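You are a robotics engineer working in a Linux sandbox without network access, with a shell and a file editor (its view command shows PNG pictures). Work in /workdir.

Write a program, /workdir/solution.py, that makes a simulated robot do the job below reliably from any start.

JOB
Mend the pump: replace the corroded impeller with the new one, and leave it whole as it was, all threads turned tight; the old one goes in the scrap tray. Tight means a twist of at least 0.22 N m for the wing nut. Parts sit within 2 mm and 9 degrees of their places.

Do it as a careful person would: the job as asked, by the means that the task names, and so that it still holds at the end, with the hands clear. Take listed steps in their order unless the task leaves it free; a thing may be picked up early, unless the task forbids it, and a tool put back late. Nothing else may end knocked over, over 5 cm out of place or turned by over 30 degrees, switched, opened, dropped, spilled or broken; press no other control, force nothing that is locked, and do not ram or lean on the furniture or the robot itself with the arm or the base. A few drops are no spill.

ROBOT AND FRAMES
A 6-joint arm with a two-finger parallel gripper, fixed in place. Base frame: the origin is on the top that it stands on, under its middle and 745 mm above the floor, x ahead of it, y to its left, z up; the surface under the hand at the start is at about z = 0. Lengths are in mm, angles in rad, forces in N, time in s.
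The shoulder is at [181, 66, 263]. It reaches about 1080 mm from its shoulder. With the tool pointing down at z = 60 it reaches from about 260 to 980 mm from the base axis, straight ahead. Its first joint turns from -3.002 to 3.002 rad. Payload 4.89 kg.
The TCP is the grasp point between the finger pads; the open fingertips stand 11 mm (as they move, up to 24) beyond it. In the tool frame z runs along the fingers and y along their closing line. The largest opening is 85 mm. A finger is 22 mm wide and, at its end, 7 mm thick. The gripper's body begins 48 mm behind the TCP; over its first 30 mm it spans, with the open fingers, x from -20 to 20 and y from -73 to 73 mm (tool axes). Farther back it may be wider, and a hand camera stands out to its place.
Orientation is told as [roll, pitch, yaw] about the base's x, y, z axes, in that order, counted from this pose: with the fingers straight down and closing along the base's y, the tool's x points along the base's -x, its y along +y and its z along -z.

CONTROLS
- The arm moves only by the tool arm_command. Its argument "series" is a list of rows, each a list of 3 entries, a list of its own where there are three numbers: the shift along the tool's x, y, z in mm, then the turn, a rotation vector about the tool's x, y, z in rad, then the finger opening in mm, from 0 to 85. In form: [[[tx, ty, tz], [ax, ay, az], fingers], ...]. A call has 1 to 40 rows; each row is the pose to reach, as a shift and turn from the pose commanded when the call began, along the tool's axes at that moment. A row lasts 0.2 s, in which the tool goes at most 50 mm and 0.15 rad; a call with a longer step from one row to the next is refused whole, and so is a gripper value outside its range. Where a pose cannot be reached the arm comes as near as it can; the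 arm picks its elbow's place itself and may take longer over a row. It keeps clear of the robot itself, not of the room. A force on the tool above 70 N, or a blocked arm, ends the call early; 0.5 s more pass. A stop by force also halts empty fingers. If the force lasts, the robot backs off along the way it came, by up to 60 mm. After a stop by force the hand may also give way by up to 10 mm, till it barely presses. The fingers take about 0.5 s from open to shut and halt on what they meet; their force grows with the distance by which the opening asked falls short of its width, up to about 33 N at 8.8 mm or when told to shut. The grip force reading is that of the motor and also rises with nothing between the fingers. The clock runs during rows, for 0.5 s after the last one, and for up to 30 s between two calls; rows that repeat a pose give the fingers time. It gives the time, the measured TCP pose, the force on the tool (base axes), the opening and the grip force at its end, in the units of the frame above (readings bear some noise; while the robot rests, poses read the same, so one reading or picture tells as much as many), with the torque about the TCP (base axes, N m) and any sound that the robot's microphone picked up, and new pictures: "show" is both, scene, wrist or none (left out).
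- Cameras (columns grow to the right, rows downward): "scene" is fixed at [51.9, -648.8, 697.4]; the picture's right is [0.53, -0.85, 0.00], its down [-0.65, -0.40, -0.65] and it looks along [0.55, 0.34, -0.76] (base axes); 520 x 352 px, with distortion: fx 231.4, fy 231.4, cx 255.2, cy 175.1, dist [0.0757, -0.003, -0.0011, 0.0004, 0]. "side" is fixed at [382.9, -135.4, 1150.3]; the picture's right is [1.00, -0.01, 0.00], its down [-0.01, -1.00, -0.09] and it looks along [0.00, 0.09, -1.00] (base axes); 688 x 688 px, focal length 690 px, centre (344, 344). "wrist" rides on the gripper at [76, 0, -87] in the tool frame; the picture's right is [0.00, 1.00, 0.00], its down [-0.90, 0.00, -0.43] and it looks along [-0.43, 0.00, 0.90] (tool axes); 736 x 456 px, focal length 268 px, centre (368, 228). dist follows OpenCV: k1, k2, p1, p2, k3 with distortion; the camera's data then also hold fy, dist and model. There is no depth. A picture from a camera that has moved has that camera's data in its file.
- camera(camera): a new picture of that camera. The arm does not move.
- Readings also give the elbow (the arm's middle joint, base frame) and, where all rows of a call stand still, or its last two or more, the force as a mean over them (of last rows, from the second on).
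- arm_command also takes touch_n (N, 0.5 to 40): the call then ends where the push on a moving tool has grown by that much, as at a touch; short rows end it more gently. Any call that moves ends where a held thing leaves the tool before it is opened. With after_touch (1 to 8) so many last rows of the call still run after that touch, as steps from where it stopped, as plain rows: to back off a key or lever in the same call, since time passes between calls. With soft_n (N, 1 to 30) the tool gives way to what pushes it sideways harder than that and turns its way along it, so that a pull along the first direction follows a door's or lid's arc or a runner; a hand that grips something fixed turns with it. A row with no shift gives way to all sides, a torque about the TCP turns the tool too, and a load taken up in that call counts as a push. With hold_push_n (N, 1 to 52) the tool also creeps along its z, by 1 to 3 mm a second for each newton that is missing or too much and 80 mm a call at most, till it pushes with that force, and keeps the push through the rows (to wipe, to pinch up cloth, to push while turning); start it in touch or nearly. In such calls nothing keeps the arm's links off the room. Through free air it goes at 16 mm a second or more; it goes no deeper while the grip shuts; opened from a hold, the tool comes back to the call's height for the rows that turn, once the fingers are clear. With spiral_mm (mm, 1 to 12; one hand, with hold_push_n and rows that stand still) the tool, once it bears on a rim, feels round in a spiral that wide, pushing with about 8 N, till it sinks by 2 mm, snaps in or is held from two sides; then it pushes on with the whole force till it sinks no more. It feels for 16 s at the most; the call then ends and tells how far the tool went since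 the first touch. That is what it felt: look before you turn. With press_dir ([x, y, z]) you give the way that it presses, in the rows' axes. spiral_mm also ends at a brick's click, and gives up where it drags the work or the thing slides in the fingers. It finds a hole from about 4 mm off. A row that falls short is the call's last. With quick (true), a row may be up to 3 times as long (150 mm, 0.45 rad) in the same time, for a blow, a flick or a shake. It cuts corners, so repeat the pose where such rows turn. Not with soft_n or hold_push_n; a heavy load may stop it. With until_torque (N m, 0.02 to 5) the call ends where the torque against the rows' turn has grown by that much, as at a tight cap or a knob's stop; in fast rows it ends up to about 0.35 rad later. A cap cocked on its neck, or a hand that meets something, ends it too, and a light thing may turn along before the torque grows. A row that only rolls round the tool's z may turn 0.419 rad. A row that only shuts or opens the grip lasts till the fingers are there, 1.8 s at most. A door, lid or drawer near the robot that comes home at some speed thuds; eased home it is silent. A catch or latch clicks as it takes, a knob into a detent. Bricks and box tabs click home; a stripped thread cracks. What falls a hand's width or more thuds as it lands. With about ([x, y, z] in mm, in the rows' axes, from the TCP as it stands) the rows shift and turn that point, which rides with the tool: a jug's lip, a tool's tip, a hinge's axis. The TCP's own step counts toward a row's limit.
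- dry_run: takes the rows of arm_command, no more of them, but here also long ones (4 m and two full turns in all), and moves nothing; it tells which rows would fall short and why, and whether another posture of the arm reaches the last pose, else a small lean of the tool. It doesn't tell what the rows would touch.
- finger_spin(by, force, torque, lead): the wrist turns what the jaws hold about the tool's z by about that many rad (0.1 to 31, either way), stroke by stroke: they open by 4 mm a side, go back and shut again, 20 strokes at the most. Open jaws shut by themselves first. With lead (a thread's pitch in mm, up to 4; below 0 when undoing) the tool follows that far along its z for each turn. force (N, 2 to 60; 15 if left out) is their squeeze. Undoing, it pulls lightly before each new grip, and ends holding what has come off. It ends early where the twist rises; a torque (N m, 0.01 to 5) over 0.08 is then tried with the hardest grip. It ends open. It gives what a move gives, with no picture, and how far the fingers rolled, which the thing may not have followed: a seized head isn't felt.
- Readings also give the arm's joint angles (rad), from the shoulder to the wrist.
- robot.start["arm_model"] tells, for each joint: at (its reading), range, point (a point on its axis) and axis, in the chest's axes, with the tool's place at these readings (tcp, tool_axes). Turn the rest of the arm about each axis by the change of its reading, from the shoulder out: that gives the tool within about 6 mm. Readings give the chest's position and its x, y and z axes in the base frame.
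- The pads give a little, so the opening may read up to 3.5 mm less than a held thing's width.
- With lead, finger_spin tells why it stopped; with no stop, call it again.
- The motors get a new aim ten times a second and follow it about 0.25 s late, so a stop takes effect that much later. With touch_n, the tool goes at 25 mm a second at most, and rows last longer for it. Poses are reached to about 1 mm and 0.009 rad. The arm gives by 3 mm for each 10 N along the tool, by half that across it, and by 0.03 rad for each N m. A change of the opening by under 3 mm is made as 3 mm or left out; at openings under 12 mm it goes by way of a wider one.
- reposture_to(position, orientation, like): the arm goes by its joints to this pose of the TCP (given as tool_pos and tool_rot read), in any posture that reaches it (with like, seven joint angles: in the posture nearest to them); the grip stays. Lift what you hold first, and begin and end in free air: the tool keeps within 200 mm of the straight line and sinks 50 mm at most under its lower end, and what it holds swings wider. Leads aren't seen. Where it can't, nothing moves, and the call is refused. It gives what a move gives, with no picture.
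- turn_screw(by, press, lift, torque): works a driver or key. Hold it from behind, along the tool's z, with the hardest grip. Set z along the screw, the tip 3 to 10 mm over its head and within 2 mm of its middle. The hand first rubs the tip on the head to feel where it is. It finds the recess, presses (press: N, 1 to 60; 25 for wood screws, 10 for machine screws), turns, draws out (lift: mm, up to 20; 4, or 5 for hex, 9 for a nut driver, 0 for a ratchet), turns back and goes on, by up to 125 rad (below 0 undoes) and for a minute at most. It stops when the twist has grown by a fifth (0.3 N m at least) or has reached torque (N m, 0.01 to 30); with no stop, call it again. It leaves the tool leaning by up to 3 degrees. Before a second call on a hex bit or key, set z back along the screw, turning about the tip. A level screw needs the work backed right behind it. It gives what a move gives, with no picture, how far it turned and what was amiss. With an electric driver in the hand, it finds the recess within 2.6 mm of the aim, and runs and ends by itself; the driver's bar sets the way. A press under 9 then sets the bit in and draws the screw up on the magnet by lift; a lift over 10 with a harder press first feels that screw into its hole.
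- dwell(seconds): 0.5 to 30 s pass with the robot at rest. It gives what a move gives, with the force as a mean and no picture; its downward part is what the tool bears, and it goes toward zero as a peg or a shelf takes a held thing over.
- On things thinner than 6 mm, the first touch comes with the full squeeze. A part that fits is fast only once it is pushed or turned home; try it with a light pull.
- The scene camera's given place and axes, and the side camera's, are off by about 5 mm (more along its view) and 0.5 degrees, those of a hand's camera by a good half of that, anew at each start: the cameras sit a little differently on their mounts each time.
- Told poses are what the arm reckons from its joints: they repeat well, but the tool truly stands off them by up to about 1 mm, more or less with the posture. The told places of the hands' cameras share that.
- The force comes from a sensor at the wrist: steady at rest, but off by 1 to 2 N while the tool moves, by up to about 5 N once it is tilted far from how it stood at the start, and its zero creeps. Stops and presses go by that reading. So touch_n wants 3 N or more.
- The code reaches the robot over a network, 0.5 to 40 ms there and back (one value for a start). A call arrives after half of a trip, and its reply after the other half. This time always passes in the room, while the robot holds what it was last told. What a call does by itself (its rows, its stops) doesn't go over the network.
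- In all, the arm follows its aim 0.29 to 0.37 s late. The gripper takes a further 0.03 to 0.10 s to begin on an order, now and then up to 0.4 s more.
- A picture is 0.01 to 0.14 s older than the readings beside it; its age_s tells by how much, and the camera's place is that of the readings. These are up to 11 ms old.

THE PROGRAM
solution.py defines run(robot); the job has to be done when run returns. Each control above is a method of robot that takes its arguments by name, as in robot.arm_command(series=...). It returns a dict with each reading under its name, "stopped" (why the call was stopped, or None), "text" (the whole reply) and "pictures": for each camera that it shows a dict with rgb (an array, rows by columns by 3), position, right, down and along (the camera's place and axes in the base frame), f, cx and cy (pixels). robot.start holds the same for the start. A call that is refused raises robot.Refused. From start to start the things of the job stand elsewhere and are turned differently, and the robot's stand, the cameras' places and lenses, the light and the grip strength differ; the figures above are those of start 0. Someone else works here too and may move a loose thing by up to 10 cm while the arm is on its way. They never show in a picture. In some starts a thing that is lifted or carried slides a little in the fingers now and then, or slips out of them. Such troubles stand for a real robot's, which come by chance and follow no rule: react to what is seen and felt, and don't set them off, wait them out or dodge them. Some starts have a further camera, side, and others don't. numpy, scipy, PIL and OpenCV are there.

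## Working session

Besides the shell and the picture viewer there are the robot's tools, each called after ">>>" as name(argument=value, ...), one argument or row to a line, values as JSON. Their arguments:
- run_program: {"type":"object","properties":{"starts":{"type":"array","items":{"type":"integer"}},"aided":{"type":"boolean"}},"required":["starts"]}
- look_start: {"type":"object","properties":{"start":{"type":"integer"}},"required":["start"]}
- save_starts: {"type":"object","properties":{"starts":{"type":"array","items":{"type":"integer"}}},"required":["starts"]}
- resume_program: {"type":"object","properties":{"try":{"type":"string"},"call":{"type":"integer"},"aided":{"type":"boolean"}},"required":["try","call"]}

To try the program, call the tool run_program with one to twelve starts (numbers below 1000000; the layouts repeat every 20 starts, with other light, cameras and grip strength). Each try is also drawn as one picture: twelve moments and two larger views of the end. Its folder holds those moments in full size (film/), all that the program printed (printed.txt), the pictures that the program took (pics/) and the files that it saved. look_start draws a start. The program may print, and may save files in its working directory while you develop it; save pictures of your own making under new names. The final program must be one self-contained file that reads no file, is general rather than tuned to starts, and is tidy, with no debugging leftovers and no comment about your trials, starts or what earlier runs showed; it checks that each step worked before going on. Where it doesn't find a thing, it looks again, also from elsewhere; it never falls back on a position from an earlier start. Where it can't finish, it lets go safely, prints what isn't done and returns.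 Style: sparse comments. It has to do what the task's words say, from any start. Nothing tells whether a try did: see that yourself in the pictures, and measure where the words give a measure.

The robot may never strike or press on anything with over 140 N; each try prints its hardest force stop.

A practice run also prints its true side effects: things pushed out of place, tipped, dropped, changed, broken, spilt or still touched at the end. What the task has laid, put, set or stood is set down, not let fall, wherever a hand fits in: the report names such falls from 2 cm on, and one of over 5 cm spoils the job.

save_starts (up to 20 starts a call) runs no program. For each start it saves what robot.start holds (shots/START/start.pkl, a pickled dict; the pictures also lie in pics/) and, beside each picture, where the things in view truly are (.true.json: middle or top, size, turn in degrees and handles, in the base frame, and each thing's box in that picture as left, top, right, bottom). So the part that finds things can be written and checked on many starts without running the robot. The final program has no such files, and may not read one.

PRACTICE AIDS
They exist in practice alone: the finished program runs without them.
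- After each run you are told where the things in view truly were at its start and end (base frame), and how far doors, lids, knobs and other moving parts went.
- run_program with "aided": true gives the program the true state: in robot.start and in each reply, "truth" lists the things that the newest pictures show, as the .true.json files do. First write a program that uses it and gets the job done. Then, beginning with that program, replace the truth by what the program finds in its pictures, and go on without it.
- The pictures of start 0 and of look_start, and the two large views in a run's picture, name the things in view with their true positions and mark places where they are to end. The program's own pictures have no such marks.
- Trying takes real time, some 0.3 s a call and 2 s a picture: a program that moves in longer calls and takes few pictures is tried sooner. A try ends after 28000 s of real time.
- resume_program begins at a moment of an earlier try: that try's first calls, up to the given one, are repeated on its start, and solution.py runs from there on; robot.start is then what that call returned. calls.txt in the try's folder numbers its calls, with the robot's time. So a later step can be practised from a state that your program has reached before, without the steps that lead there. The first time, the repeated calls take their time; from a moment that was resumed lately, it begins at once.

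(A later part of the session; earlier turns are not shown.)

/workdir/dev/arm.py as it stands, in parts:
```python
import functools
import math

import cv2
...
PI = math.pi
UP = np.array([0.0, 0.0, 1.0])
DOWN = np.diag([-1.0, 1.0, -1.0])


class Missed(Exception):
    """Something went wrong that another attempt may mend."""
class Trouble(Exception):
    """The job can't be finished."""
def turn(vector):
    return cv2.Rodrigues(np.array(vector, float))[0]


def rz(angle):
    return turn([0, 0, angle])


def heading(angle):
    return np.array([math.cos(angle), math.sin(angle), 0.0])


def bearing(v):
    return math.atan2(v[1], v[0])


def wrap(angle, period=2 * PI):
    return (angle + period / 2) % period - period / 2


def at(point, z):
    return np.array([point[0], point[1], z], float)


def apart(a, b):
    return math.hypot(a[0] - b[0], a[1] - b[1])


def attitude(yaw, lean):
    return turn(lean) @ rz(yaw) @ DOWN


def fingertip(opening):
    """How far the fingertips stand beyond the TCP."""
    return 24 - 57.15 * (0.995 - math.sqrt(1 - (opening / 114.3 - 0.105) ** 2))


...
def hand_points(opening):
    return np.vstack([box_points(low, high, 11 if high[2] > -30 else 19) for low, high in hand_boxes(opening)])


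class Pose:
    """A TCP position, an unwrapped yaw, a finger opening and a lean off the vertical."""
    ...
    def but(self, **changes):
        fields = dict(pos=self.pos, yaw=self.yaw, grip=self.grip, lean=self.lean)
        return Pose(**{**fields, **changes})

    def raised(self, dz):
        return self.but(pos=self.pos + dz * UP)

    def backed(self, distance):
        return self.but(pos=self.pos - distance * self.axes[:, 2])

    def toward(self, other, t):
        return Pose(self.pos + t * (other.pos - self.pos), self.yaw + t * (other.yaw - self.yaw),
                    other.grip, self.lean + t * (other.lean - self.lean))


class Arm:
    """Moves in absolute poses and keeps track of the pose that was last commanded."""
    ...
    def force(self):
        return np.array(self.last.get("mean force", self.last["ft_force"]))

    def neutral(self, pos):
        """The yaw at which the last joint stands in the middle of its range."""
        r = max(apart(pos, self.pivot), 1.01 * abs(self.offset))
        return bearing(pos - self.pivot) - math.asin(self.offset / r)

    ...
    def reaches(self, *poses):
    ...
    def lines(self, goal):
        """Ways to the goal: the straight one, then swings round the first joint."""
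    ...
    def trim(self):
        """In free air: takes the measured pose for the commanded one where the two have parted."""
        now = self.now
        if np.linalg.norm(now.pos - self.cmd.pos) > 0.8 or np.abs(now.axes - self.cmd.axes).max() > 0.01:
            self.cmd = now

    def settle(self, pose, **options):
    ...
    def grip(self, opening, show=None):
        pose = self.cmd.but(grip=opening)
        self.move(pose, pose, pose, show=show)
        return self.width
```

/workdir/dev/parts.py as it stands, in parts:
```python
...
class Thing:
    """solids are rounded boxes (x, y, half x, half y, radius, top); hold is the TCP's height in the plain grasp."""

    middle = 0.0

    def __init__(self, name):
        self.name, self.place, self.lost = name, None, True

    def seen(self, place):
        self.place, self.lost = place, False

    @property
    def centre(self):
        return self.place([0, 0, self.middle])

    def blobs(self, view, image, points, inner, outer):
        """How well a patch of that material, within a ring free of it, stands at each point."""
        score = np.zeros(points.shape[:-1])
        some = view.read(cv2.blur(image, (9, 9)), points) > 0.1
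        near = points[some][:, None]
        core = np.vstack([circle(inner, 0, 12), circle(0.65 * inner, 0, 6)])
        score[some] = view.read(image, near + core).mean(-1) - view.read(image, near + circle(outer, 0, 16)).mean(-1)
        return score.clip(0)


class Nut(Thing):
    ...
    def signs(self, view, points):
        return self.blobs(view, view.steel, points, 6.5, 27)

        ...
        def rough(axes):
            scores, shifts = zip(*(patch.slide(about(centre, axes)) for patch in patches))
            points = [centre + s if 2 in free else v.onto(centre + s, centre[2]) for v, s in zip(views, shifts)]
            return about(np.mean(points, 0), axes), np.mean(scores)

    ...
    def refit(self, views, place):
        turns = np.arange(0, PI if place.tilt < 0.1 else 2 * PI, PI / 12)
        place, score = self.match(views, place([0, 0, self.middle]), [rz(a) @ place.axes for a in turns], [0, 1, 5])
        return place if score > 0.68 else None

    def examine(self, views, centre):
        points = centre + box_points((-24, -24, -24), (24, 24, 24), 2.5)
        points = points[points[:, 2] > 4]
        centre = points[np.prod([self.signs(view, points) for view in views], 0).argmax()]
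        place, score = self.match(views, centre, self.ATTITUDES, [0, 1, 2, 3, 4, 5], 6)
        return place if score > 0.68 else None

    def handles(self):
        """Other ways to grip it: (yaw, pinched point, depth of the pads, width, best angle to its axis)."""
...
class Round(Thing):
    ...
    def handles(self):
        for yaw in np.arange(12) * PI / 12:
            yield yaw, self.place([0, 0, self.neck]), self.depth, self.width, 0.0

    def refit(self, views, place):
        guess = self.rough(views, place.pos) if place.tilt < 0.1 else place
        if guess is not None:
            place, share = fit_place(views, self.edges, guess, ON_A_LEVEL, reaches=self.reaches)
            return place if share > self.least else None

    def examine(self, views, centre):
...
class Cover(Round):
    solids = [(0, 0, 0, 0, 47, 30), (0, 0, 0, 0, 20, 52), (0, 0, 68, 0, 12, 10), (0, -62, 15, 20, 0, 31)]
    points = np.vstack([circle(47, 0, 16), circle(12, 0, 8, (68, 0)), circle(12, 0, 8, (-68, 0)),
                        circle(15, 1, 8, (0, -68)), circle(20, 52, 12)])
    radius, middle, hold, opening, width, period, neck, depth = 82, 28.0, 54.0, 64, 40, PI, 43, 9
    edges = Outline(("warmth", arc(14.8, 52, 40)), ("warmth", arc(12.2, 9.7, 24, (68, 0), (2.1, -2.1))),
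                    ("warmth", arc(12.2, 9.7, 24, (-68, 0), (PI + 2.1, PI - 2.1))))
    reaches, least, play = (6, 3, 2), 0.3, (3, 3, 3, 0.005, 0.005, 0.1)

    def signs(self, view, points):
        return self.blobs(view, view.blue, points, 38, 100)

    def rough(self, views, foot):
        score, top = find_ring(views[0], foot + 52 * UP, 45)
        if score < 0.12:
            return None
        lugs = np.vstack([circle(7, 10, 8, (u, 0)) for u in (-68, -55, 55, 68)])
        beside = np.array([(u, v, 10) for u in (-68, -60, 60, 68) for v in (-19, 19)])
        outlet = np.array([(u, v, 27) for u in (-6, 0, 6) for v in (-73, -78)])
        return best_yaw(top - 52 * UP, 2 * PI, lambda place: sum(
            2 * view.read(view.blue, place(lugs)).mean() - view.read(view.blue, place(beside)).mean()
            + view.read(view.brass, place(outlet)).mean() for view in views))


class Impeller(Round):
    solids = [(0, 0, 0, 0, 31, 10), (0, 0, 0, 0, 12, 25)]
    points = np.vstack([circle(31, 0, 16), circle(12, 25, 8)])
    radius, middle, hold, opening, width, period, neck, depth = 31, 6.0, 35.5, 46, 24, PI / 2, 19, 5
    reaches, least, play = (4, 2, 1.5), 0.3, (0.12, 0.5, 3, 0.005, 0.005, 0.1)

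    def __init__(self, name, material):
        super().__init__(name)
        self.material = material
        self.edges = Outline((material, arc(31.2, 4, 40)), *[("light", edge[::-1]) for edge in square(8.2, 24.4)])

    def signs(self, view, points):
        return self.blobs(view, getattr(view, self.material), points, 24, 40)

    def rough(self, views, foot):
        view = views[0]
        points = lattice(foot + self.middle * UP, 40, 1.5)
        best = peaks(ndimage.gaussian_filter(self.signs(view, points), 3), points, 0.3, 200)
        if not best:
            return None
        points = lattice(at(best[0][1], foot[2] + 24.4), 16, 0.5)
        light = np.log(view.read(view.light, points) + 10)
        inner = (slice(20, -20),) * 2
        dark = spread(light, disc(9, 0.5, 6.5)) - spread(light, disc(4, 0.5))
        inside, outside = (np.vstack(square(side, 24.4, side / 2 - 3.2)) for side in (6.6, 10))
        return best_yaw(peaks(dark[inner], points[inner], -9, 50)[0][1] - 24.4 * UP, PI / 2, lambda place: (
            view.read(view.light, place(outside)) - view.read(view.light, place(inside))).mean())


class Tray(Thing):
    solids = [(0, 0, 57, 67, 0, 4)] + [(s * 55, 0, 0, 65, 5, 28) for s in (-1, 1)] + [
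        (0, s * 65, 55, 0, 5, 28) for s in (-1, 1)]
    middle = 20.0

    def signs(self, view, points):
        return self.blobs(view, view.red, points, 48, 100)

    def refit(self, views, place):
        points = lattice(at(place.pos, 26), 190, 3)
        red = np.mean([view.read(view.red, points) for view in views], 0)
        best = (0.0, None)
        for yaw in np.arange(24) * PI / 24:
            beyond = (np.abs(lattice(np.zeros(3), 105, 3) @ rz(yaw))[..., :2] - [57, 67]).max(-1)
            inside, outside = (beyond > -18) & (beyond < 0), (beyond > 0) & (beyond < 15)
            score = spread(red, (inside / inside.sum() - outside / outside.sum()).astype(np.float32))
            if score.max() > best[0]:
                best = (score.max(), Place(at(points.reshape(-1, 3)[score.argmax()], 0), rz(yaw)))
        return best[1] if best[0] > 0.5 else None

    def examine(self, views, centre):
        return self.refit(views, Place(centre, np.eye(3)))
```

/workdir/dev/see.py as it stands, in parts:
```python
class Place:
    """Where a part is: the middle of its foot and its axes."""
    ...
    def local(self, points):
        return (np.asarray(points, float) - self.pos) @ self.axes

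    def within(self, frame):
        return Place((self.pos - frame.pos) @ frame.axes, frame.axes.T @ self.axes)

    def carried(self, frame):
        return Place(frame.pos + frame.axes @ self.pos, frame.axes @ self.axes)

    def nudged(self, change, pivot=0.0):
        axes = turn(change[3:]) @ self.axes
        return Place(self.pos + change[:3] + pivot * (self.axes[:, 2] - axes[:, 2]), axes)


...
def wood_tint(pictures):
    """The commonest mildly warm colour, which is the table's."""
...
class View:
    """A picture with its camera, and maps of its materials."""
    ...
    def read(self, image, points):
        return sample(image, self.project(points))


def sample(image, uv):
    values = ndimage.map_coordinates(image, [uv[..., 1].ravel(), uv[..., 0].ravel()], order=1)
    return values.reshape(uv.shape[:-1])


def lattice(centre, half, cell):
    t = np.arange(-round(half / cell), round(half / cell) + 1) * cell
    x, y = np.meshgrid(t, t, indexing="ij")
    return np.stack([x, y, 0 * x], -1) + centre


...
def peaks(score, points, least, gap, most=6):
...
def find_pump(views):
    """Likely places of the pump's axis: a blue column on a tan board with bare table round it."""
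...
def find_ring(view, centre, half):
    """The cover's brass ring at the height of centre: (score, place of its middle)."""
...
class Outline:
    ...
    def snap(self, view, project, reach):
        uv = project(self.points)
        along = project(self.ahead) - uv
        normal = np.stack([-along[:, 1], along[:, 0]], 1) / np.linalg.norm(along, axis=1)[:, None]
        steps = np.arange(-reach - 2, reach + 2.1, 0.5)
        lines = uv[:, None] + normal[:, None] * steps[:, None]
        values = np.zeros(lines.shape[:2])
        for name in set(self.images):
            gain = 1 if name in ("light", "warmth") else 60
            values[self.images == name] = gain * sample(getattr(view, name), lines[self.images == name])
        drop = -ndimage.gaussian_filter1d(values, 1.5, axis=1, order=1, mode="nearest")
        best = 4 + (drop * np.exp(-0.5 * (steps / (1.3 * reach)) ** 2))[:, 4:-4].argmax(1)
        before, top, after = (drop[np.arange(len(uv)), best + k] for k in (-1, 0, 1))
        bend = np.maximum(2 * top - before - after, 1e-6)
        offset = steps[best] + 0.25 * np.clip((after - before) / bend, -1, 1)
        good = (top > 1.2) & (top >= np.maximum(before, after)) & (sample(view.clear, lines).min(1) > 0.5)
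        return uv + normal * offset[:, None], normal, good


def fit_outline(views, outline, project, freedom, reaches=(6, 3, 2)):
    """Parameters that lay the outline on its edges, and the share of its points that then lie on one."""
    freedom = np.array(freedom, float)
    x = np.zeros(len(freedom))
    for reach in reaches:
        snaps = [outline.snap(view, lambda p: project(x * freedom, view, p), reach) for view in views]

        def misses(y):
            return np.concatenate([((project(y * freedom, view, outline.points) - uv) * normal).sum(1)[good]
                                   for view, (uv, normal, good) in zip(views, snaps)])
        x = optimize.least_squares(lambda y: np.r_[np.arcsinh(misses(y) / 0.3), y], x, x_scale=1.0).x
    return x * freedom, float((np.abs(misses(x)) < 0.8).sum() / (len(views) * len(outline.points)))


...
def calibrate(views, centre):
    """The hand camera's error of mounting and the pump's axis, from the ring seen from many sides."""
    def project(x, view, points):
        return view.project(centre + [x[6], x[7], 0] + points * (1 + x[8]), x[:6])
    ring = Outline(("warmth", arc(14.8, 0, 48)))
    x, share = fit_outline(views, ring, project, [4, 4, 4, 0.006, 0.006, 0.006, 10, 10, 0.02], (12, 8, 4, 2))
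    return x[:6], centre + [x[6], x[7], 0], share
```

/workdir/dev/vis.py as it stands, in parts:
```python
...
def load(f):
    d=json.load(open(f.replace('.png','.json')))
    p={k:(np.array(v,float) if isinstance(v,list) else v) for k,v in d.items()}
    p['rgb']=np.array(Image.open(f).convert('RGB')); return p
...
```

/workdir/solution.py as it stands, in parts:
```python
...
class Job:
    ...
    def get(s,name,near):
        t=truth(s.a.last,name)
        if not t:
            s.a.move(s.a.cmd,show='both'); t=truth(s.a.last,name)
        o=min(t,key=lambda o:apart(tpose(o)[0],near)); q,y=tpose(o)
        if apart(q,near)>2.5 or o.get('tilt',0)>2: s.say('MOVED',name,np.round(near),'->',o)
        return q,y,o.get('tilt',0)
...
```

```bash
cd /workdir && python3 - <<'EOF'
s=open('/workdir/dev/see.py').read()
s=s.replace('''        good = (top > 1.2) & (top >= np.maximum(before, after)) & (sample(view.clear, lines).min(1) > 0.5)
        return uv + normal * offset[:, None], normal, good
''','''        shown = sample(view.clear, lines).min(1) > 0.5
        return uv + normal * offset[:, None], normal, shown & (top > 1.2) & (top >= np.maximum(before, after)), shown
''')
s=s.replace("for view, (uv, normal, good) in zip(views, snaps)])","for view, (uv, normal, good, _) in zip(views, snaps)])")
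s=s.replace('''    return x * freedom, float((np.abs(misses(x)) < 0.8).sum() / (len(views) * len(outline.points)))
''','''    shown = np.concatenate([snap[3] for snap in snaps])
    return x * freedom, float((np.abs(misses(x)) < 1.1).sum() / max(shown.sum(), 0.4 * len(shown)))
''')
s=s.replace("and the share of its points that then lie on one.","and the share of what shows that lies on one.")
open('/workdir/dev/see.py','w').write(s)
EOF
cat > dev/plan.py <<'EOF'


PUMP = [(0, 0, 90, 75, 0, 16), (0, 0, 65, 32, 0, 46), (0, 0, 0, 0, 53, 152), (0, -48, 24, 12, 0, 130),
        (0, 0, 71, 0, 11, 150), (68, 0, 0, 0, 3, 171), (-68, 0, 0, 0, 3, 171), (0, 0, 0, 0, 6, 175)]
BOLTS = np.array([(u, v, 20) for u in (-76, 76) for v in (-61, 61)], float)
PUMP += [(u, v, 0, 0, 7, 23) for u, v, _ in BOLTS]
COVER_SEAT, IMPELLER_SEAT, NUT_SEAT, STUD = 150.0, 152.0, 160.0, 68.0


class Bench:
    """What stands on the table, and how high."""

    CELL = 4

    def __init__(self, pump, things):
        self.pump, self.things = pump, things
        self.points = lattice(pump.pos, 700, self.CELL)
        self.table = self.bare = np.ones(self.points.shape[:2], bool)
        self.clutter = ~self.table

    def chart(self, views):
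        wood = np.max([view.read(view.wood, self.points) for view in views], 0) > 0.4
        labels, _ = ndimage.label(ndimage.binary_opening(ndimage.binary_closing(wood, iterations=2), iterations=2))
        wood = labels == np.bincount(labels[labels > 0], minlength=2).argmax()
        hull = cv2.convexHull(cv2.findNonZero(wood.astype(np.uint8)))
        self.table = cv2.fillConvexPoly(np.zeros(wood.shape, np.uint8), hull, 1) > 0
        self.bare = self.table & (wood | (self.top(self.points, 22) > 0))
        off_base = np.linalg.norm(self.points, axis=-1) > 300
        self.clutter = ndimage.binary_opening(self.table & ~self.bare & off_base, iterations=6)

    def lookup(self, chart, points):
        index = np.round((points[..., :2] - self.points[0, 0, :2]) / self.CELL).astype(int).clip(0, len(chart) - 1)
        return chart[index[..., 0], index[..., 1]]

    def top(self, points, margin=0.0, skip=None):
        """The height of whatever is known to stand within margin of each point."""
        top = np.zeros(points.shape[:-1])
        bodies = [(self.pump, PUMP)] + [(t.place, t.solids) for t in self.things if t is not skip and not t.lost]
        for place, solids in bodies:
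            flat = ((points - place.pos) @ rz(place.yaw))[..., :2]
            for x, y, half_x, half_y, radius, height in solids:
                beyond = np.linalg.norm((np.abs(flat - [x, y]) - [half_x, half_y]).clip(0), axis=-1)
                top = np.maximum(top, (beyond <= radius + margin) * (place.pos[2] + height))
        return top

    def shape(self, pose, load=None):
        points = hand_points(round(pose.grip if load is None else load.width))
        if load is not None:
            points = np.vstack([points, load.in_hand(load.points)])
        return pose.pos + points @ pose.axes.T

    def rise(self, points, margin, skip=None):
        """How far the points would have to go up to be clear; below 0 if they are."""
        return float((self.top(points, margin, skip) - points[:, 2]).max())

    def crowding(self, points):
        return float((self.lookup(self.clutter, points) & (points[:, 2] < 280)).mean())

    def lifted(self, line, load):
        """The way along the line, raised over everything."""
        poses = line[:1]
        for a, b in zip(line, line[1:]):
            change = abs(b.yaw - a.yaw) + 2 * np.linalg.norm(b.lean - a.lean)
            n = max(1, math.ceil(max(apart(a.pos, b.pos) / 40, change / 0.45)))
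            poses += [a.toward(b, (i + 1) / n) for i in range(n)]
        floor = 55 if apart(line[0].pos, line[-1].pos) > 40 else 0
        heights = []
        for pose in poses:
            points = self.shape(pose, load)
            rise = max(self.rise(points, 14, load), floor - points[:, 2].min())
            if floor and self.crowding(points):
                rise = max(rise, 270 - points[:, 2].min())
            heights.append(pose.pos[2] + max(0, rise + 8))
        heights = ndimage.maximum_filter1d(heights, 3, mode="nearest")
        heights = np.minimum(np.maximum.accumulate(heights), np.maximum.accumulate(heights[::-1])[::-1])
        way = [pose.but(pos=at(pose.pos, z), grip=line[-1].grip) for pose, z in zip(poses, heights)]
        way[0] = way[0].but(grip=line[0].grip)
        return way + line[-1:]

    def spots(self, thing, near):
        """Free places on the table, the best first."""
        free = self.bare & (self.top(self.points, 0, thing) == 0)
        room = ndimage.distance_transform_edt(free) * self.CELL - thing.radius
        reach, from_pump, way = (np.linalg.norm((self.points - p)[..., :2], axis=-1) for p in (0, self.pump.pos, near))
        score = 200 + room.clip(0, 110 - 0.6 * thing.radius) + from_pump.clip(0, 240) * 0.8 - 0.25 * way
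        allowed = (room > 12) & (from_pump > 190) & (reach > 400) & (reach < 830)
        return [point for _, point in peaks(score * allowed, self.points, 0, 45, 12)]

    def hidden(self, point, eye, skip):
        sight = np.linspace(point, eye, 30)[3:]
        return self.rise(sight, 6, skip) > 4

    def viewpoints(self, point, arm, skip):
        """Clear poses that show the point from close by, the best first."""
        poses = []
        for yaw in arm.yaws(point, 0, PI / 6):
            for back in (10, 76, 110):
                pose = Pose(point + back * heading(yaw) + 75 * UP, yaw, 85)
                pose = pose.raised(max(0, self.rise(self.shape(pose), 14) + 12))
                eye = pose.pos + pose.axes @ EYE
                cost = (np.linalg.norm(eye - point) + 300 * self.hidden(point, eye, skip)
                        + 10 * abs(yaw - arm.neutral(point)) + 1000 * bool(self.crowding(self.shape(pose))))
                poses.append((cost, pose, eye))
        return [(pose, eye) for _, pose, eye in sorted(poses, key=lambda p: p[0])]

    def candidates(self, thing, views):
        """Points where the views may show the thing, the likeliest first."""
        points = self.points + (self.top(self.points, 0, thing) + max(thing.middle, 6))[..., None] * UP
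        score = ndimage.gaussian_filter(np.mean([thing.signs(view, points) for view in views], 0), 0.6)
        score *= self.table
        if isinstance(thing, Nut):
            others = [t.place.pos for t in self.things if isinstance(t, Nut) and t is not thing and not t.lost]
            for point, radius in [(bolt, 11) for bolt in self.pump(BOLTS)] + [(p, 24) for p in others]:
                score *= np.linalg.norm((points - point)[..., :2], axis=-1) > radius
        return [point for _, point in peaks(score, points, 0.12, 2 * thing.radius, 6)]


def leaning(yaw, angle):
    """The lean about the closing line that lowers the camera's side by angle."""
    return -angle * heading(yaw + PI / 2)


LEANS = (-1.22, 0.61)


class Grasp:
    """A pose that grips a thing; it is kept relative to the thing, so that it can follow it."""

    def __init__(self, thing, pose, width, plain, low=False):
        self.thing, self.start, self.first = thing, thing.place, pose
        self.width, self.plain, self.low = width, plain, low

    @property
    def pose(self):
        now, first = self.thing.place, self.first
        twist = 0.0 if isinstance(self.thing, Impeller) else wrap(now.yaw - self.start.yaw, PI)
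        shift = rz(twist) @ (first.pos - self.start([0, 0, self.thing.middle]))
        return first.but(pos=self.thing.centre + shift, yaw=first.yaw + twist, lean=rz(twist) @ first.lean)


def grasps(thing, arm, bench):
    """Clear grasps, the best first: plain ones, then those after which it has to be stood up anew."""
    place, found = thing.place, []

    def offer(pose, width, cost, plain, slack=0.0):
        shut = bench.shape(pose.but(grip=width))
        rise = max(bench.rise(bench.shape(pose), 3, thing), bench.rise(shut, 1, thing)) + 0.7
        if rise <= slack:
            pose = pose.raised(max(rise, 0))
            cost += 0.15 * abs(pose.yaw - arm.neutral(pose.pos)) + 30 * bench.crowding(shut)
            cost += sum(0.25 * (bench.rise(shut[shut[:, 2] > pose.pos[2]], m, thing) > 0) for m in (6, 10, 16, 25))
            found.append((cost, Grasp(thing, pose, width, plain, rise > -1 and slack > 0)))

    if place.tilt < 0.1:
        period = PI / 8 if isinstance(thing, Impeller) else thing.period
        for yaw in arm.yaws(place.pos, place.yaw + thing.twist, period):
            odd = abs(wrap(yaw - place.yaw, PI / 2)) > 0.1
            offer(Pose(place([0, 0, thing.hold]), yaw, thing.opening), thing.width, 0.2 * odd, True)
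    yield from (grasp for _, grasp in sorted(found, key=lambda f: f[0]))

    found, axis = [], place.axes[:, 2]
    for first_yaw, pinch, depth, width, best in thing.handles():
        for yaw in arm.yaws(pinch, first_yaw, PI):
            tilt = math.atan2(-axis @ heading(yaw), axis[2])
            for lean in np.arange(LEANS[0] + 0.18, LEANS[1] + 0.01, 0.087):
                askew = tilt - lean
                left = abs(askew + np.clip(-askew, *LEANS))
                if abs(askew) < (0.45 if isinstance(thing, Round) else 2.3):
                    pose = Pose(pinch, yaw, width + (20 if width > 30 else 14), leaning(yaw, lean))
                    cost = 2 * abs(abs(askew) - best) + abs(lean) + 3 * (left > 0.42) + abs(axis @ pose.axes[:, 1])
                    offer(pose.backed(fingertip(width) - depth), width, cost + 0.3 * (width > 30), False, depth + 3)
    yield from (grasp for _, grasp in sorted(found, key=lambda f: f[0]))


def setdowns(thing, foot, arm, bench):
    """Clear poses that stand the held thing on foot, or lay it there if it can't be stood; the best first."""
    held, found = thing.in_hand, []
    askew = math.atan2(held.axes[0, 2], -held.axes[2, 2])
    lean = 0.0 if abs(askew) < 0.06 else float(np.clip(-askew, *LEANS))
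    if abs(askew + lean) > 0.55:
        lean = float(np.clip(math.copysign(2.0, askew) - askew, *LEANS))
    for yaw in arm.yaws(foot, arm.neutral(foot), PI / 8):
        pose = Pose(foot, yaw, 0, leaning(yaw, lean))
        body = held.carried(pose)(thing.points)
        pose = pose.but(pos=2 * foot - at(held.carried(pose)([0, 0, thing.middle]), body[:, 2].min()))
        hand = bench.shape(pose.but(grip=thing.grip + 14))
        if bench.rise(hand, 5, thing) < 1.5:
            middle = arm.neutral(foot) + (PI if lean < -0.6 else 0)
            cost = 0.3 * abs(wrap(yaw - middle)) + 30 * bench.crowding(hand)
            cost += sum(0.4 * (bench.rise(hand[hand[:, 2] > pose.pos[2]], m, thing) > 0) for m in (10, 20, 35))
            found.append((cost, pose))
    return [pose for _, pose in sorted(found, key=lambda f: f[0])]
EOF
cat > dev/job.py <<'EOF'


class Stud:
    """A stud, and the stroke of the wrist that the arm can make over it."""

    def __init__(self, foot, arm):
        self.foot, self.lean = foot, np.zeros(3)
        self.low, self.high = arm.neutral(foot) - PI / 2, arm.neutral(foot) + PI / 2
        self.least = self.low - 1.2

    @property
    def opening(self):
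        """A stroke of under half a turn leaves the wings askew to the next grip, which then turns them on."""
        return 17 + 22 * math.sin(PI - self.high + self.low)

    def pose(self, yaw, z, grip):
        return Pose(at(self.foot, z - 20), yaw, grip, self.lean).backed(20)

    def regrip(self, pose, yaw, z):
        way = [pose.but(grip=17), self.pose(pose.yaw, z + 16, 17), self.pose(yaw, z + 16, 17),
               self.pose(yaw, z + 16, self.opening), self.pose(yaw, z, self.opening), self.pose(yaw, z, 0)]
        return [p for p in way for _ in range(2)] + way[-1:]


class Job:
    TIGHT = 0.36

    def __init__(self, robot):
        self.robot, self.arm = robot, Arm(robot)
        self.tint, self.mount = wood_tint([robot.start["pictures"]["wrist"]]), np.zeros(6)
        self.nuts = [Nut("first wing nut"), Nut("second wing nut")]
        self.cover, self.tray = Cover("cover"), Tray("scrap tray")
        self.old, self.new = Impeller("corroded impeller", "green"), Impeller("new impeller", "brass")
        self.things = self.nuts + [self.cover, self.tray, self.old, self.new]
        self.bench = Bench(Place([0, 0, -1000], np.eye(3)), self.things)
        self.held, self.studs = None, []

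    # Moving and looking

    def move(self, *poses, **options):
        done = self.arm.move(*poses, **options)
        thing = self.held
        if thing and (self.arm.width < 0.7 * thing.grip or "left the tool" in (self.arm.last["stopped"] or "")):
            self.held = None
            self.robot.dwell(seconds=2)
            thing.place = Place(thing.in_hand.carried(self.arm.now).pos, np.eye(3))
            raise Missed(f"the {thing.name} slipped out")
        return done

    def plan(self, goal, *then):
        self.arm.trim()
        for line in self.arm.lines(goal):
            way = self.bench.lifted(line, self.held)
            if self.arm.reaches(*way, *then):
                return way
        return None

    def follow(self, way, show=None):
        if not self.move(way[0], *way[:-1], way[-2], way[-1], way[-1], step=35, show=show):
            self.move(self.arm.cmd.raised(30))
            raise Missed("the way was blocked")

    def go(self, goal, show=None):
        way = self.plan(goal)
        if way is not None:
            self.follow(way, show)
        return way is not None

    def view(self):
        if "wrist" not in (self.arm.last.get("pictures") or {}):
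            self.move(self.arm.cmd, show="wrist")
        return View(self.arm.last["pictures"]["wrist"], self.tint, self.mount, self.arm.now.but(grip=self.arm.width))

    def look(self, point, z, yaw, back=40):
        pose = Pose(at(point, z) + back * heading(yaw), yaw, 0 if self.held else 85)
        return [self.view()] if self.go(pose, "wrist") else []

    def look_round(self, point, z):
        middle = self.arm.neutral(point)
        turns = sorted((-1.9, 0, 1.9), reverse=self.arm.cmd.yaw > middle)
        return [view for d in turns for view in self.look(point, z, middle + d)]

    def look_closely(self, point, thing):
        views, eyes = [], []
        options = self.bench.viewpoints(point, self.arm, thing)
        for pose, eye in options[:24]:
            if len(views) < 2 and all(apart(eye, other) > 60 for other in eyes) and self.go(pose, "wrist"):
                views.append(self.view())
                eyes.append(eye)
        return views

    # Finding things

    def pump_guesses(self):
        start = self.robot.start
        yield from find_pump([View(p, wood_tint([p]), hand=self.arm.cmd if name == "wrist" else None)
                              for name, p in start["pictures"].items()])
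        for angle in (-0.7, -1.3, -0.1, 0.5):
            point = 520 * heading(angle)
            yield from find_pump(self.look(point, 450, self.arm.neutral(point)))[:1]

    def survey(self):
        for guess in self.pump_guesses():
            views = self.look(guess, 400, self.arm.neutral(guess))
            if views:
                self.tint = wood_tint([views[0].picture])
                score, top = find_ring(self.view(), at(guess, COVER_SEAT + 52), 90)
                if score > 0.2:
                    break
        else:
            raise Trouble("the pump wasn't found")
        wide, near = self.look_round(top, 400), []
        middle = self.arm.neutral(top)
        sign = 1 if self.arm.cmd.yaw > middle else -1
        for d, z, back in ((1.6, 260, 76), (0.8, 300, 6), (0, 240, 66), (-0.8, 300, 76), (-1.6, 260, 16)):
            near += self.look(top, z, middle + sign * d, back)
        if len(wide) < 2 or len(near) < 3:
            raise Missed("the pump can't be seen from enough sides")
        self.mount, top, share = calibrate(wide + near, top)
        for view in wide + near:
            view.mount = self.mount
        cover = self.cover.rough(near + wide, at(top, COVER_SEAT))
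        if share < 0.5 or cover is None:
            raise Missed("the cover wasn't made out")
        nuts = [nut.refit(near, Place(cover([u, 0, NUT_SEAT - COVER_SEAT]), np.eye(3)))
                for nut, u in zip(self.nuts, (STUD, -STUD))]
        if None in nuts or abs(apart(nuts[0].pos, nuts[1].pos) - 2 * STUD) > 4:
            raise Missed("the wing nuts weren't made out")

        pump = Place(at(top, 0), rz(bearing(nuts[0].pos - nuts[1].pos)))
        self.bench = Bench(pump, self.things)
        self.cover.seen(Place(pump([0, 0, COVER_SEAT]), pump.axes))
        self.old.seen(Place(pump([0, 0, IMPELLER_SEAT]), pump.axes))
        for nut, place in zip(self.nuts, nuts):
            nut.seen(place)
        self.studs = [Stud(place.pos, self.arm) for place in nuts]
        for thing in (self.tray, self.new):
            for point in self.bench.candidates(thing, wide):
                view = max(wide, key=lambda v: thing.signs(v, point[None])[0])
                place = thing.refit([view], Place(at(point, 0), np.eye(3))) if point[2] < 40 else None
                if place is not None:
                    thing.seen(place)
                    break
        self.bench.chart(wide)

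    def search(self, thing):
        pump = self.bench.pump
        centres = [pump.pos if thing.place is None else thing.place.pos]
        centres += [pump.pos + 240 * heading(a) for a in np.arange(6) * PI / 3]
        tried = []
        for centre in centres:
            if not self.bench.lookup(self.bench.table, centre):
                continue
            views = self.look_round(centre, 330)
            for point in self.bench.candidates(thing, views) if views else []:
                if all(np.linalg.norm(point - other) > 12 for other in tried):
                    tried.append(point)
                    close = self.look_closely(point, thing)
                    place = thing.examine(close, point) if len(close) == 2 else None
                    if place is not None and self.bench.plausible(thing, place):
                        thing.seen(self.bench.rested(thing, place, close))
                        return
        raise Trouble(f"the {thing.name} wasn't found")

    def still_there(self, thing, slack):
        """Takes the thing's place from the newest picture; False if it has gone or moved by more than slack."""
        before, place = thing.place, thing.refit([self.view()], thing.place)
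        if place is None:
            thing.lost = True
            return False
        thing.seen(place)
        moved = apart(place([0, 0, thing.middle]), before([0, 0, thing.middle]))
        turned = 0 if isinstance(thing, Impeller) else abs(wrap(place.yaw - before.yaw, PI))
        return moved < slack and turned < slack / 20

    # Taking and setting down

    def take(self, thing):
        """Grips the thing where it lies and lifts it clear; tells whether the grasp is the plain one."""
        if thing.lost:
            self.search(thing)
        for grasp in itertools.islice(grasps(thing, self.arm, self.bench), 14):
            way = self.plan(grasp.pose.backed(65), grasp.pose)
            if way is not None:
                break
        else:
            raise Trouble(f"the {thing.name} lies out of reach")
        self.follow(way, "wrist")
        there = self.still_there(thing, 12)
        for back, slack in ((25, 3), (0, 2)):
            if there:
                pose = grasp.pose.backed(back).raised(4 * grasp.low)
                there = self.move(pose.backed(15), pose, pose, step=5, touch_n=5, show="wrist")
                there = self.still_there(thing, slack) and there
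        if there:
            self.close_on(thing, grasp)
        if self.held is None:
            self.arm.grip(grasp.pose.grip)
            self.move(self.arm.cmd.backed(40))
            raise Missed(f"the {thing.name} wasn't where it had been seen")
        return grasp.plain

    def close_on(self, thing, grasp):
        pose = grasp.pose
        if grasp.low:
            if not self.move(pose.raised(3), pose.raised(-6), step=1, touch_n=3):
                growth = (fingertip(grasp.width) - fingertip(pose.grip)) * -pose.axes[2, 2]
                pose = pose.but(pos=at(pose.pos, self.arm.now.pos[2] + growth + 0.7))
        self.arm.settle(pose)
        width = self.arm.grip(0)
        if abs(width - grasp.width) < (2.5 if grasp.plain else 5):
            self.hold(thing, width)

    def hold(self, thing, width):
        """Notes how the thing sits in the hand: the pads centre it and set it square to their closing line."""
        place = thing.place.within(self.arm.now)
        axis = place.axes[:, 2]
        square_on = turn(np.cross(axis, axis * [1, 0, 1]) / np.linalg.norm(axis * [1, 0, 1]))
        centre = place([0, 0, thing.middle]) * [1, 0, 1]
        thing.in_hand = Place(centre - thing.middle * square_on @ axis, square_on @ place.axes)
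        thing.grip, thing.lost, self.held = width, True, thing

    def lift(self):
        self.move(self.arm.cmd.raised(25 if self.arm.cmd.pos[2] > 150 else 10), step=6)

    def release(self):
        thing, self.held = self.held, None
        place = thing.in_hand.carried(self.arm.now)
        self.arm.grip(min(85, thing.grip + 18))
        return place

    def set_down(self, foot):
        """Sets the held thing down on foot; False if no pose there can be reached."""
        thing = self.held
        for pose in setdowns(thing, foot, self.arm, self.bench)[:5]:
            way = self.plan(pose.raised(16), pose)
            if way is not None:
                break
        else:
            return False
        self.follow(way)
        self.move(pose.raised(-5), step=2, touch_n=3)
        if self.arm.now.pos[2] > pose.pos[2] + 10:
            self.move(pose.raised(45))
            self.bench.block(foot)
            raise Missed(f"something is in the way of the {thing.name}")
        place = self.release()
        if place.tilt < 0.55:
            thing.seen(Place(at(place.pos, foot[2]), rz(place.yaw)))
        else:
            thing.place = place
        self.move(self.arm.cmd.backed(35), self.arm.cmd.backed(35), step=8)
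        return True

    def park(self):
        thing = self.held
        if not any(self.set_down(spot) for spot in self.bench.spots(thing, self.arm.cmd.pos)):
            raise Trouble(f"there is no room for the {thing.name}")

    def fetch(self, thing):
        """Ends with the thing lifted in the plain grasp."""
        for _ in range(4):
            if self.held:
                self.park()
            plain = self.take(thing)
            self.lift()
            if plain:
                return
        raise Missed(f"the {thing.name} couldn't be stood up")

    def set_aside(self, thing):
        if self.held is not thing:
            self.take(thing)
            self.lift()
        self.park()

    # The threads

    def find_stroke(self, stud):
        """Close to its own shoulder the arm may have to lean a little and make do with shorter strokes."""
        z = stud.foot[2] + Nut.hold
        ends = [stud.pose(stud.low, z, 17), stud.pose(stud.high, z, 17), stud.pose(stud.high, z + 24, 17)]
        if self.plan(stud.pose(stud.low, z + 24, 17), *ends):
            if not self.plan(ends[0].raised(24), ends[0], stud.pose(stud.least, z, 0)):
                stud.least = stud.low
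            return
        middle, pump = self.arm.neutral(stud.foot), self.bench.pump.pos
        self.go(Pose(at(2 * pump - stud.foot, 280), middle, 17))
        yaws = middle + np.linspace(-self.arm.ROLL, self.arm.ROLL, 27)
        for lean in (0, 0.03, 0.06, 0.09):
            stud.lean = lean * heading(bearing(stud.foot - self.arm.pivot) + PI / 2)
            clear = [self.arm.reaches(self.arm.cmd.but(yaw=y), stud.pose(y, z + 30, 34), stud.pose(y, z, 34))
                     for y in yaws]
            runs, count = ndimage.label(clear)
            run = max((yaws[runs == i + 1] for i in range(count)), key=len, default=yaws[:1])
            if run[-1] - run[0] > 2.2:
                stud.low, stud.high = run[0], min(run[-1], run[0] + PI)
                stud.least = stud.low
                return
        raise Trouble("the arm can't turn a wing nut there")

    def over_nut(self, nut, stud):
        """Hovers over a nut on its stud and takes its place from there; gives the yaw for gripping it."""
        for _ in range(2):
            yaw = stud.low + (nut.place.yaw - stud.low) % PI
            yaw = yaw if yaw < stud.high else stud.low
            if not self.go(stud.pose(yaw, nut.place.pos[2] + 62, stud.opening), "wrist"):
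                raise Trouble(f"the {nut.name} is out of reach")
            if self.still_there(nut, 1.5):
                return yaw
        raise Missed(f"the {nut.name} isn't on its stud")

    def caught(self):
        """A light pull tells whether the thread holds the nut."""
        pose = self.arm.cmd
        if self.arm.move(pose.raised(7), step=1, touch_n=4):
            return False
        self.arm.move(pose)
        return True

    def unscrew(self, nut, stud):
        self.find_stroke(stud)
        yaw = self.over_nut(nut, stud)
        stud.foot = nut.place.pos
        z, idle = stud.foot[2] + nut.hold, self.arm.force[2]
        if not self.move(stud.pose(yaw, z, stud.opening), step=5, touch_n=6) or self.arm.grip(0) < 2:
            self.move(stud.pose(yaw, z + 26, stud.opening))
            raise Missed(f"the fingers missed the {nut.name}")
        way = [self.arm.cmd]
        for _ in range(26):
            z += (stud.high - yaw) / (2 * PI)
            self.arm.move(*way, stud.pose(stud.high, z, 0), *[stud.pose(stud.high, z + 2.5, 0)] * 3)
            if self.arm.force[2] > idle - 2.5 and self.arm.width > 2 and not self.caught():
                nut.place = Place(self.arm.now.backed(-nut.hold).pos, rz(self.arm.now.yaw))
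                self.hold(nut, self.arm.width)
                return self.lift()
            way, yaw = stud.regrip(self.arm.cmd, stud.low, z), stud.high - PI
            if self.arm.width < 2:
                break
        self.arm.grip(17)
        self.move(self.arm.cmd.raised(30))
        nut.lost = True
        raise Trouble(f"the {nut.name} didn't come off")

    def start_thread(self, nut, stud):
        self.fetch(nut)
        offset = nut.in_hand.pos * [1, 0, 0]

        def holding(yaw, z):
            pose = stud.pose(yaw, z, 0)
            return pose.but(pos=pose.pos - pose.axes @ offset)

        tip = stud.foot[2] + 11 + nut.hold
        if not self.go(holding(stud.high, tip + 12)):
            raise Trouble("the stud is out of reach")
        for spiral in (4, 6):
            self.arm.settle(holding(stud.high, tip + 7))
            self.move(self.arm.cmd, self.arm.cmd, hold_push_n=8, spiral_mm=spiral)
            now = self.arm.now
            if "two sides" in (self.arm.last["stopped"] or "") and tip - 8 < now.pos[2] < tip + 3:
                offset = offset if apart(now.pos, holding(stud.high, tip).pos) < 1 else (
                    (stud.pose(stud.high, now.pos[2], 0).pos - now.pos) @ now.axes * [1, 1, 0])
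                z = now.pos[2] - 0.7
                self.move(holding(stud.high, z), holding(stud.low, z - 0.5))
                if self.caught():
                    self.held = None
                    nut.seen(Place(stud.foot + 5.2 * UP, rz(stud.low)))
                    return
            self.move(self.arm.cmd.but(pos=at(self.arm.cmd.pos, tip + 12)), step=6)
        raise Missed(f"the {nut.name} didn't catch its thread")

    def tighten(self, nut, stud):
        z, snug = nut.place.pos[2] + nut.hold, False
        seat = stud.foot[2] + nut.hold
        for _ in range(22):
            self.arm.move(*stud.regrip(self.arm.cmd, stud.high, z))
            if self.arm.width < 2:
                raise Trouble(f"the {nut.name} has left its stud")
            z = max(z - 0.5, seat)
            snug = snug or self.arm.last["torque"][2] > 0.15 or not self.arm.move(
                self.arm.cmd, stud.pose(stud.low, z, 0), until_torque=0.15)
            while snug and self.arm.cmd.yaw > stud.least + 0.01:
                pose = stud.pose(max(stud.least, self.arm.cmd.yaw - 0.07), z, 0)
                self.arm.move(pose, pose)
                if self.arm.last["torque"][2] > self.TIGHT:
                    self.arm.grip(20)
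                    self.move(*[stud.pose(self.arm.cmd.yaw, seat + 26, 20)] * 2, show="wrist")
                    nut.seen(Place(stud.foot, rz(self.arm.cmd.yaw)))
                    if not self.still_there(nut, 2.5):
                        raise Trouble(f"the {nut.name} is tight but not down on the cover")
                    return
        raise Trouble(f"the {nut.name} didn't get tight")

    # The parts

    def lift_cover(self):
        if self.held is None:
            on_pump = not self.cover.lost and self.cover.place.pos[2] > 100
            self.take(self.cover)
            if on_pump and self.cover.period < 2 * PI:
                self.cover.twist = PI * round(wrap(self.arm.cmd.yaw - self.cover.place.yaw) / PI)
                self.cover.period = 2 * PI
            self.lift()
        self.park()

    def scrap(self):
        old, tray = self.old, self.tray
        if self.held is None:
            if tray.lost:
                self.search(tray)
            self.take(old)
            self.lift()
        for _ in range(4):
            yaw = self.arm.neutral(tray.place.pos)
            if self.look(tray.place.pos, 130, yaw, 60) and self.still_there(tray, 6) or tray.lost:
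                break
        if tray.lost:
            self.park()
            raise Missed("the scrap tray has gone")
        if not self.set_down(tray.place([0, 0, 4])):
            raise Trouble("the scrap tray is out of reach")
        self.move(*[self.arm.cmd.raised(40)] * 2, show="wrist")
        if not (self.still_there(tray, 100) and self.still_there(old, 30) and self.scrapped()):
            raise Missed("the corroded impeller isn't in the tray")

    def scrapped(self):
        return bool((np.abs(self.tray.place.local(self.old.place.pos)[:2]) < [26, 36]).all())

    def gauge(self, thing):
        """Takes the held thing's place in the hand from the newest picture."""
        now = self.arm.now
        freedom = np.array(thing.play)
        guess = thing.in_hand

        def project(x, view, points):
            return view.project(guess.nudged(x).carried(now)(points))
        change, share = fit_outline([self.view()], thing.edges, project, freedom, (10, 5, 3, 2))
        if share < thing.least:
            raise Missed(f"the {thing.name} has shifted in the fingers")
        thing.in_hand = guess.nudged(change)

    def fit(self, thing, z, symmetry, push):
        """Puts the thing on its seat at height z on the pump."""
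        self.fetch(thing)
        seat = Place(self.bench.pump([0, 0, z]), self.bench.pump.axes)

        def seated(yaw):
            yaw += wrap(seat.yaw - thing.in_hand.carried(Pose(seat.pos, yaw, 0)).yaw, symmetry)
            return Pose(seat.pos - attitude(yaw, np.zeros(3)) @ thing.in_hand.pos, yaw, 0)

        middle = self.arm.neutral(seat.pos)
        for yaw in sorted(self.arm.yaws(seat.pos, seated(middle).yaw, symmetry), key=lambda y: abs(y - middle)):
            way = self.plan(seated(yaw).raised(32), seated(yaw))
            if way is not None:
                break
        else:
            raise Trouble(f"the {thing.name} can't be brought to its seat")
        self.follow(way, "wrist")
        for _ in range(3):
            self.gauge(thing)
            pose = seated(yaw)
            self.arm.settle(pose.raised(28))
            self.move(pose.raised(-6), step=2, touch_n=push)
            if 12 < self.arm.now.pos[2] - pose.pos[2] < 26:
                self.move(self.arm.cmd, self.arm.cmd, hold_push_n=10, spiral_mm=3)
            if 1.5 < self.arm.now.pos[2] - pose.pos[2] < 12:
                self.move(self.arm.cmd.but(pos=at(self.arm.cmd.pos, pose.pos[2] - 6)), step=1, touch_n=15)
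            if self.arm.now.pos[2] - pose.pos[2] < 4:
                break
            self.move(pose.but(pos=at(self.arm.now.pos, pose.pos[2] + 32)), *[pose.raised(32)] * 2, step=6,
                      show="wrist")
        else:
            raise Missed(f"the {thing.name} didn't go home")
        self.release()
        thing.seen(seat)
        self.move(*[self.arm.cmd.raised(36)] * 2, step=10, show="wrist")
        if not self.still_there(thing, 2):
            thing.lost = True
            raise Missed(f"the {thing.name} doesn't sit right")

    # The whole

    def persist(self, step, *args):
        for _ in range(8):
            try:
                return step(*args)
            except Missed as miss:
                print("Trying again:", miss)
                reason = miss
        raise Trouble(reason)

    def take_off(self, nut, stud):
        self.persist(self.unscrew, nut, stud)
        self.persist(self.set_aside, nut)

    def screw_on(self, nut, stud):
        self.persist(self.start_thread, nut, stud)
        self.tighten(nut, stud)

    def steps(self):
        yield "finding the pump", lambda: self.persist(self.survey)
        for i, nut in enumerate(self.nuts):
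            yield f"taking off the {nut.name}", lambda i=i: self.take_off(self.nuts[i], self.studs[i])
        yield "lifting off the cover", lambda: self.persist(self.lift_cover)
        yield "scrapping the corroded impeller", lambda: self.persist(self.scrap)
        yield "fitting the new impeller", lambda: self.persist(self.fit, self.new, IMPELLER_SEAT, PI / 2, 4)
        yield "fitting the cover", lambda: self.persist(self.fit, self.cover, COVER_SEAT, 2 * PI, 6)
        for i, nut in list(enumerate(self.nuts))[::-1]:
            yield f"screwing on the {nut.name}", lambda i=i: self.screw_on(self.nuts[i], self.studs[i])

    def withdraw(self):
        try:
            if self.held:
                self.park()
        except (Missed, Trouble):
            if self.held:
                self.arm.move(self.arm.cmd.but(pos=at(self.arm.cmd.pos, 20)), step=3, touch_n=3)
        self.held = None
        self.arm.grip(min(85, self.arm.width + 18))
        self.arm.move(self.arm.cmd.backed(30), self.arm.cmd.but(pos=at(self.arm.cmd.backed(30).pos, 330)))


def run(robot):
    job = Job(robot)
    steps = list(job.steps())
    for i, (_, step) in enumerate(steps):
        try:
            step()
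        except (Trouble, Missed, robot.Refused) as trouble:
            print(f"Stopped: {trouble}. Not done: {', '.join(name for name, _ in steps[i:])}.")
            break
    else:
        print("The pump is mended.")
    job.withdraw()
EOF
python3 - <<'EOF'
s=open('/workdir/dev/plan.py').read()
s=s.replace('''    def hidden(self, point, eye, skip):''','''    def block(self, point):
        self.bare = self.bare & (np.linalg.norm((self.points - point)[..., :2], axis=-1) > 30)

    def plausible(self, thing, place):
        alike = [t for t in self.things if type(t) is Nut is type(thing) and t is not thing and not t.lost]
        return -6 < place([0, 0, thing.middle])[2] < 240 and all(apart(t.centre, place.pos) > 12 for t in alike)

    def rested(self, thing, place, views):
        """The place, set exactly on the level that the thing lies on, if it lies on one."""
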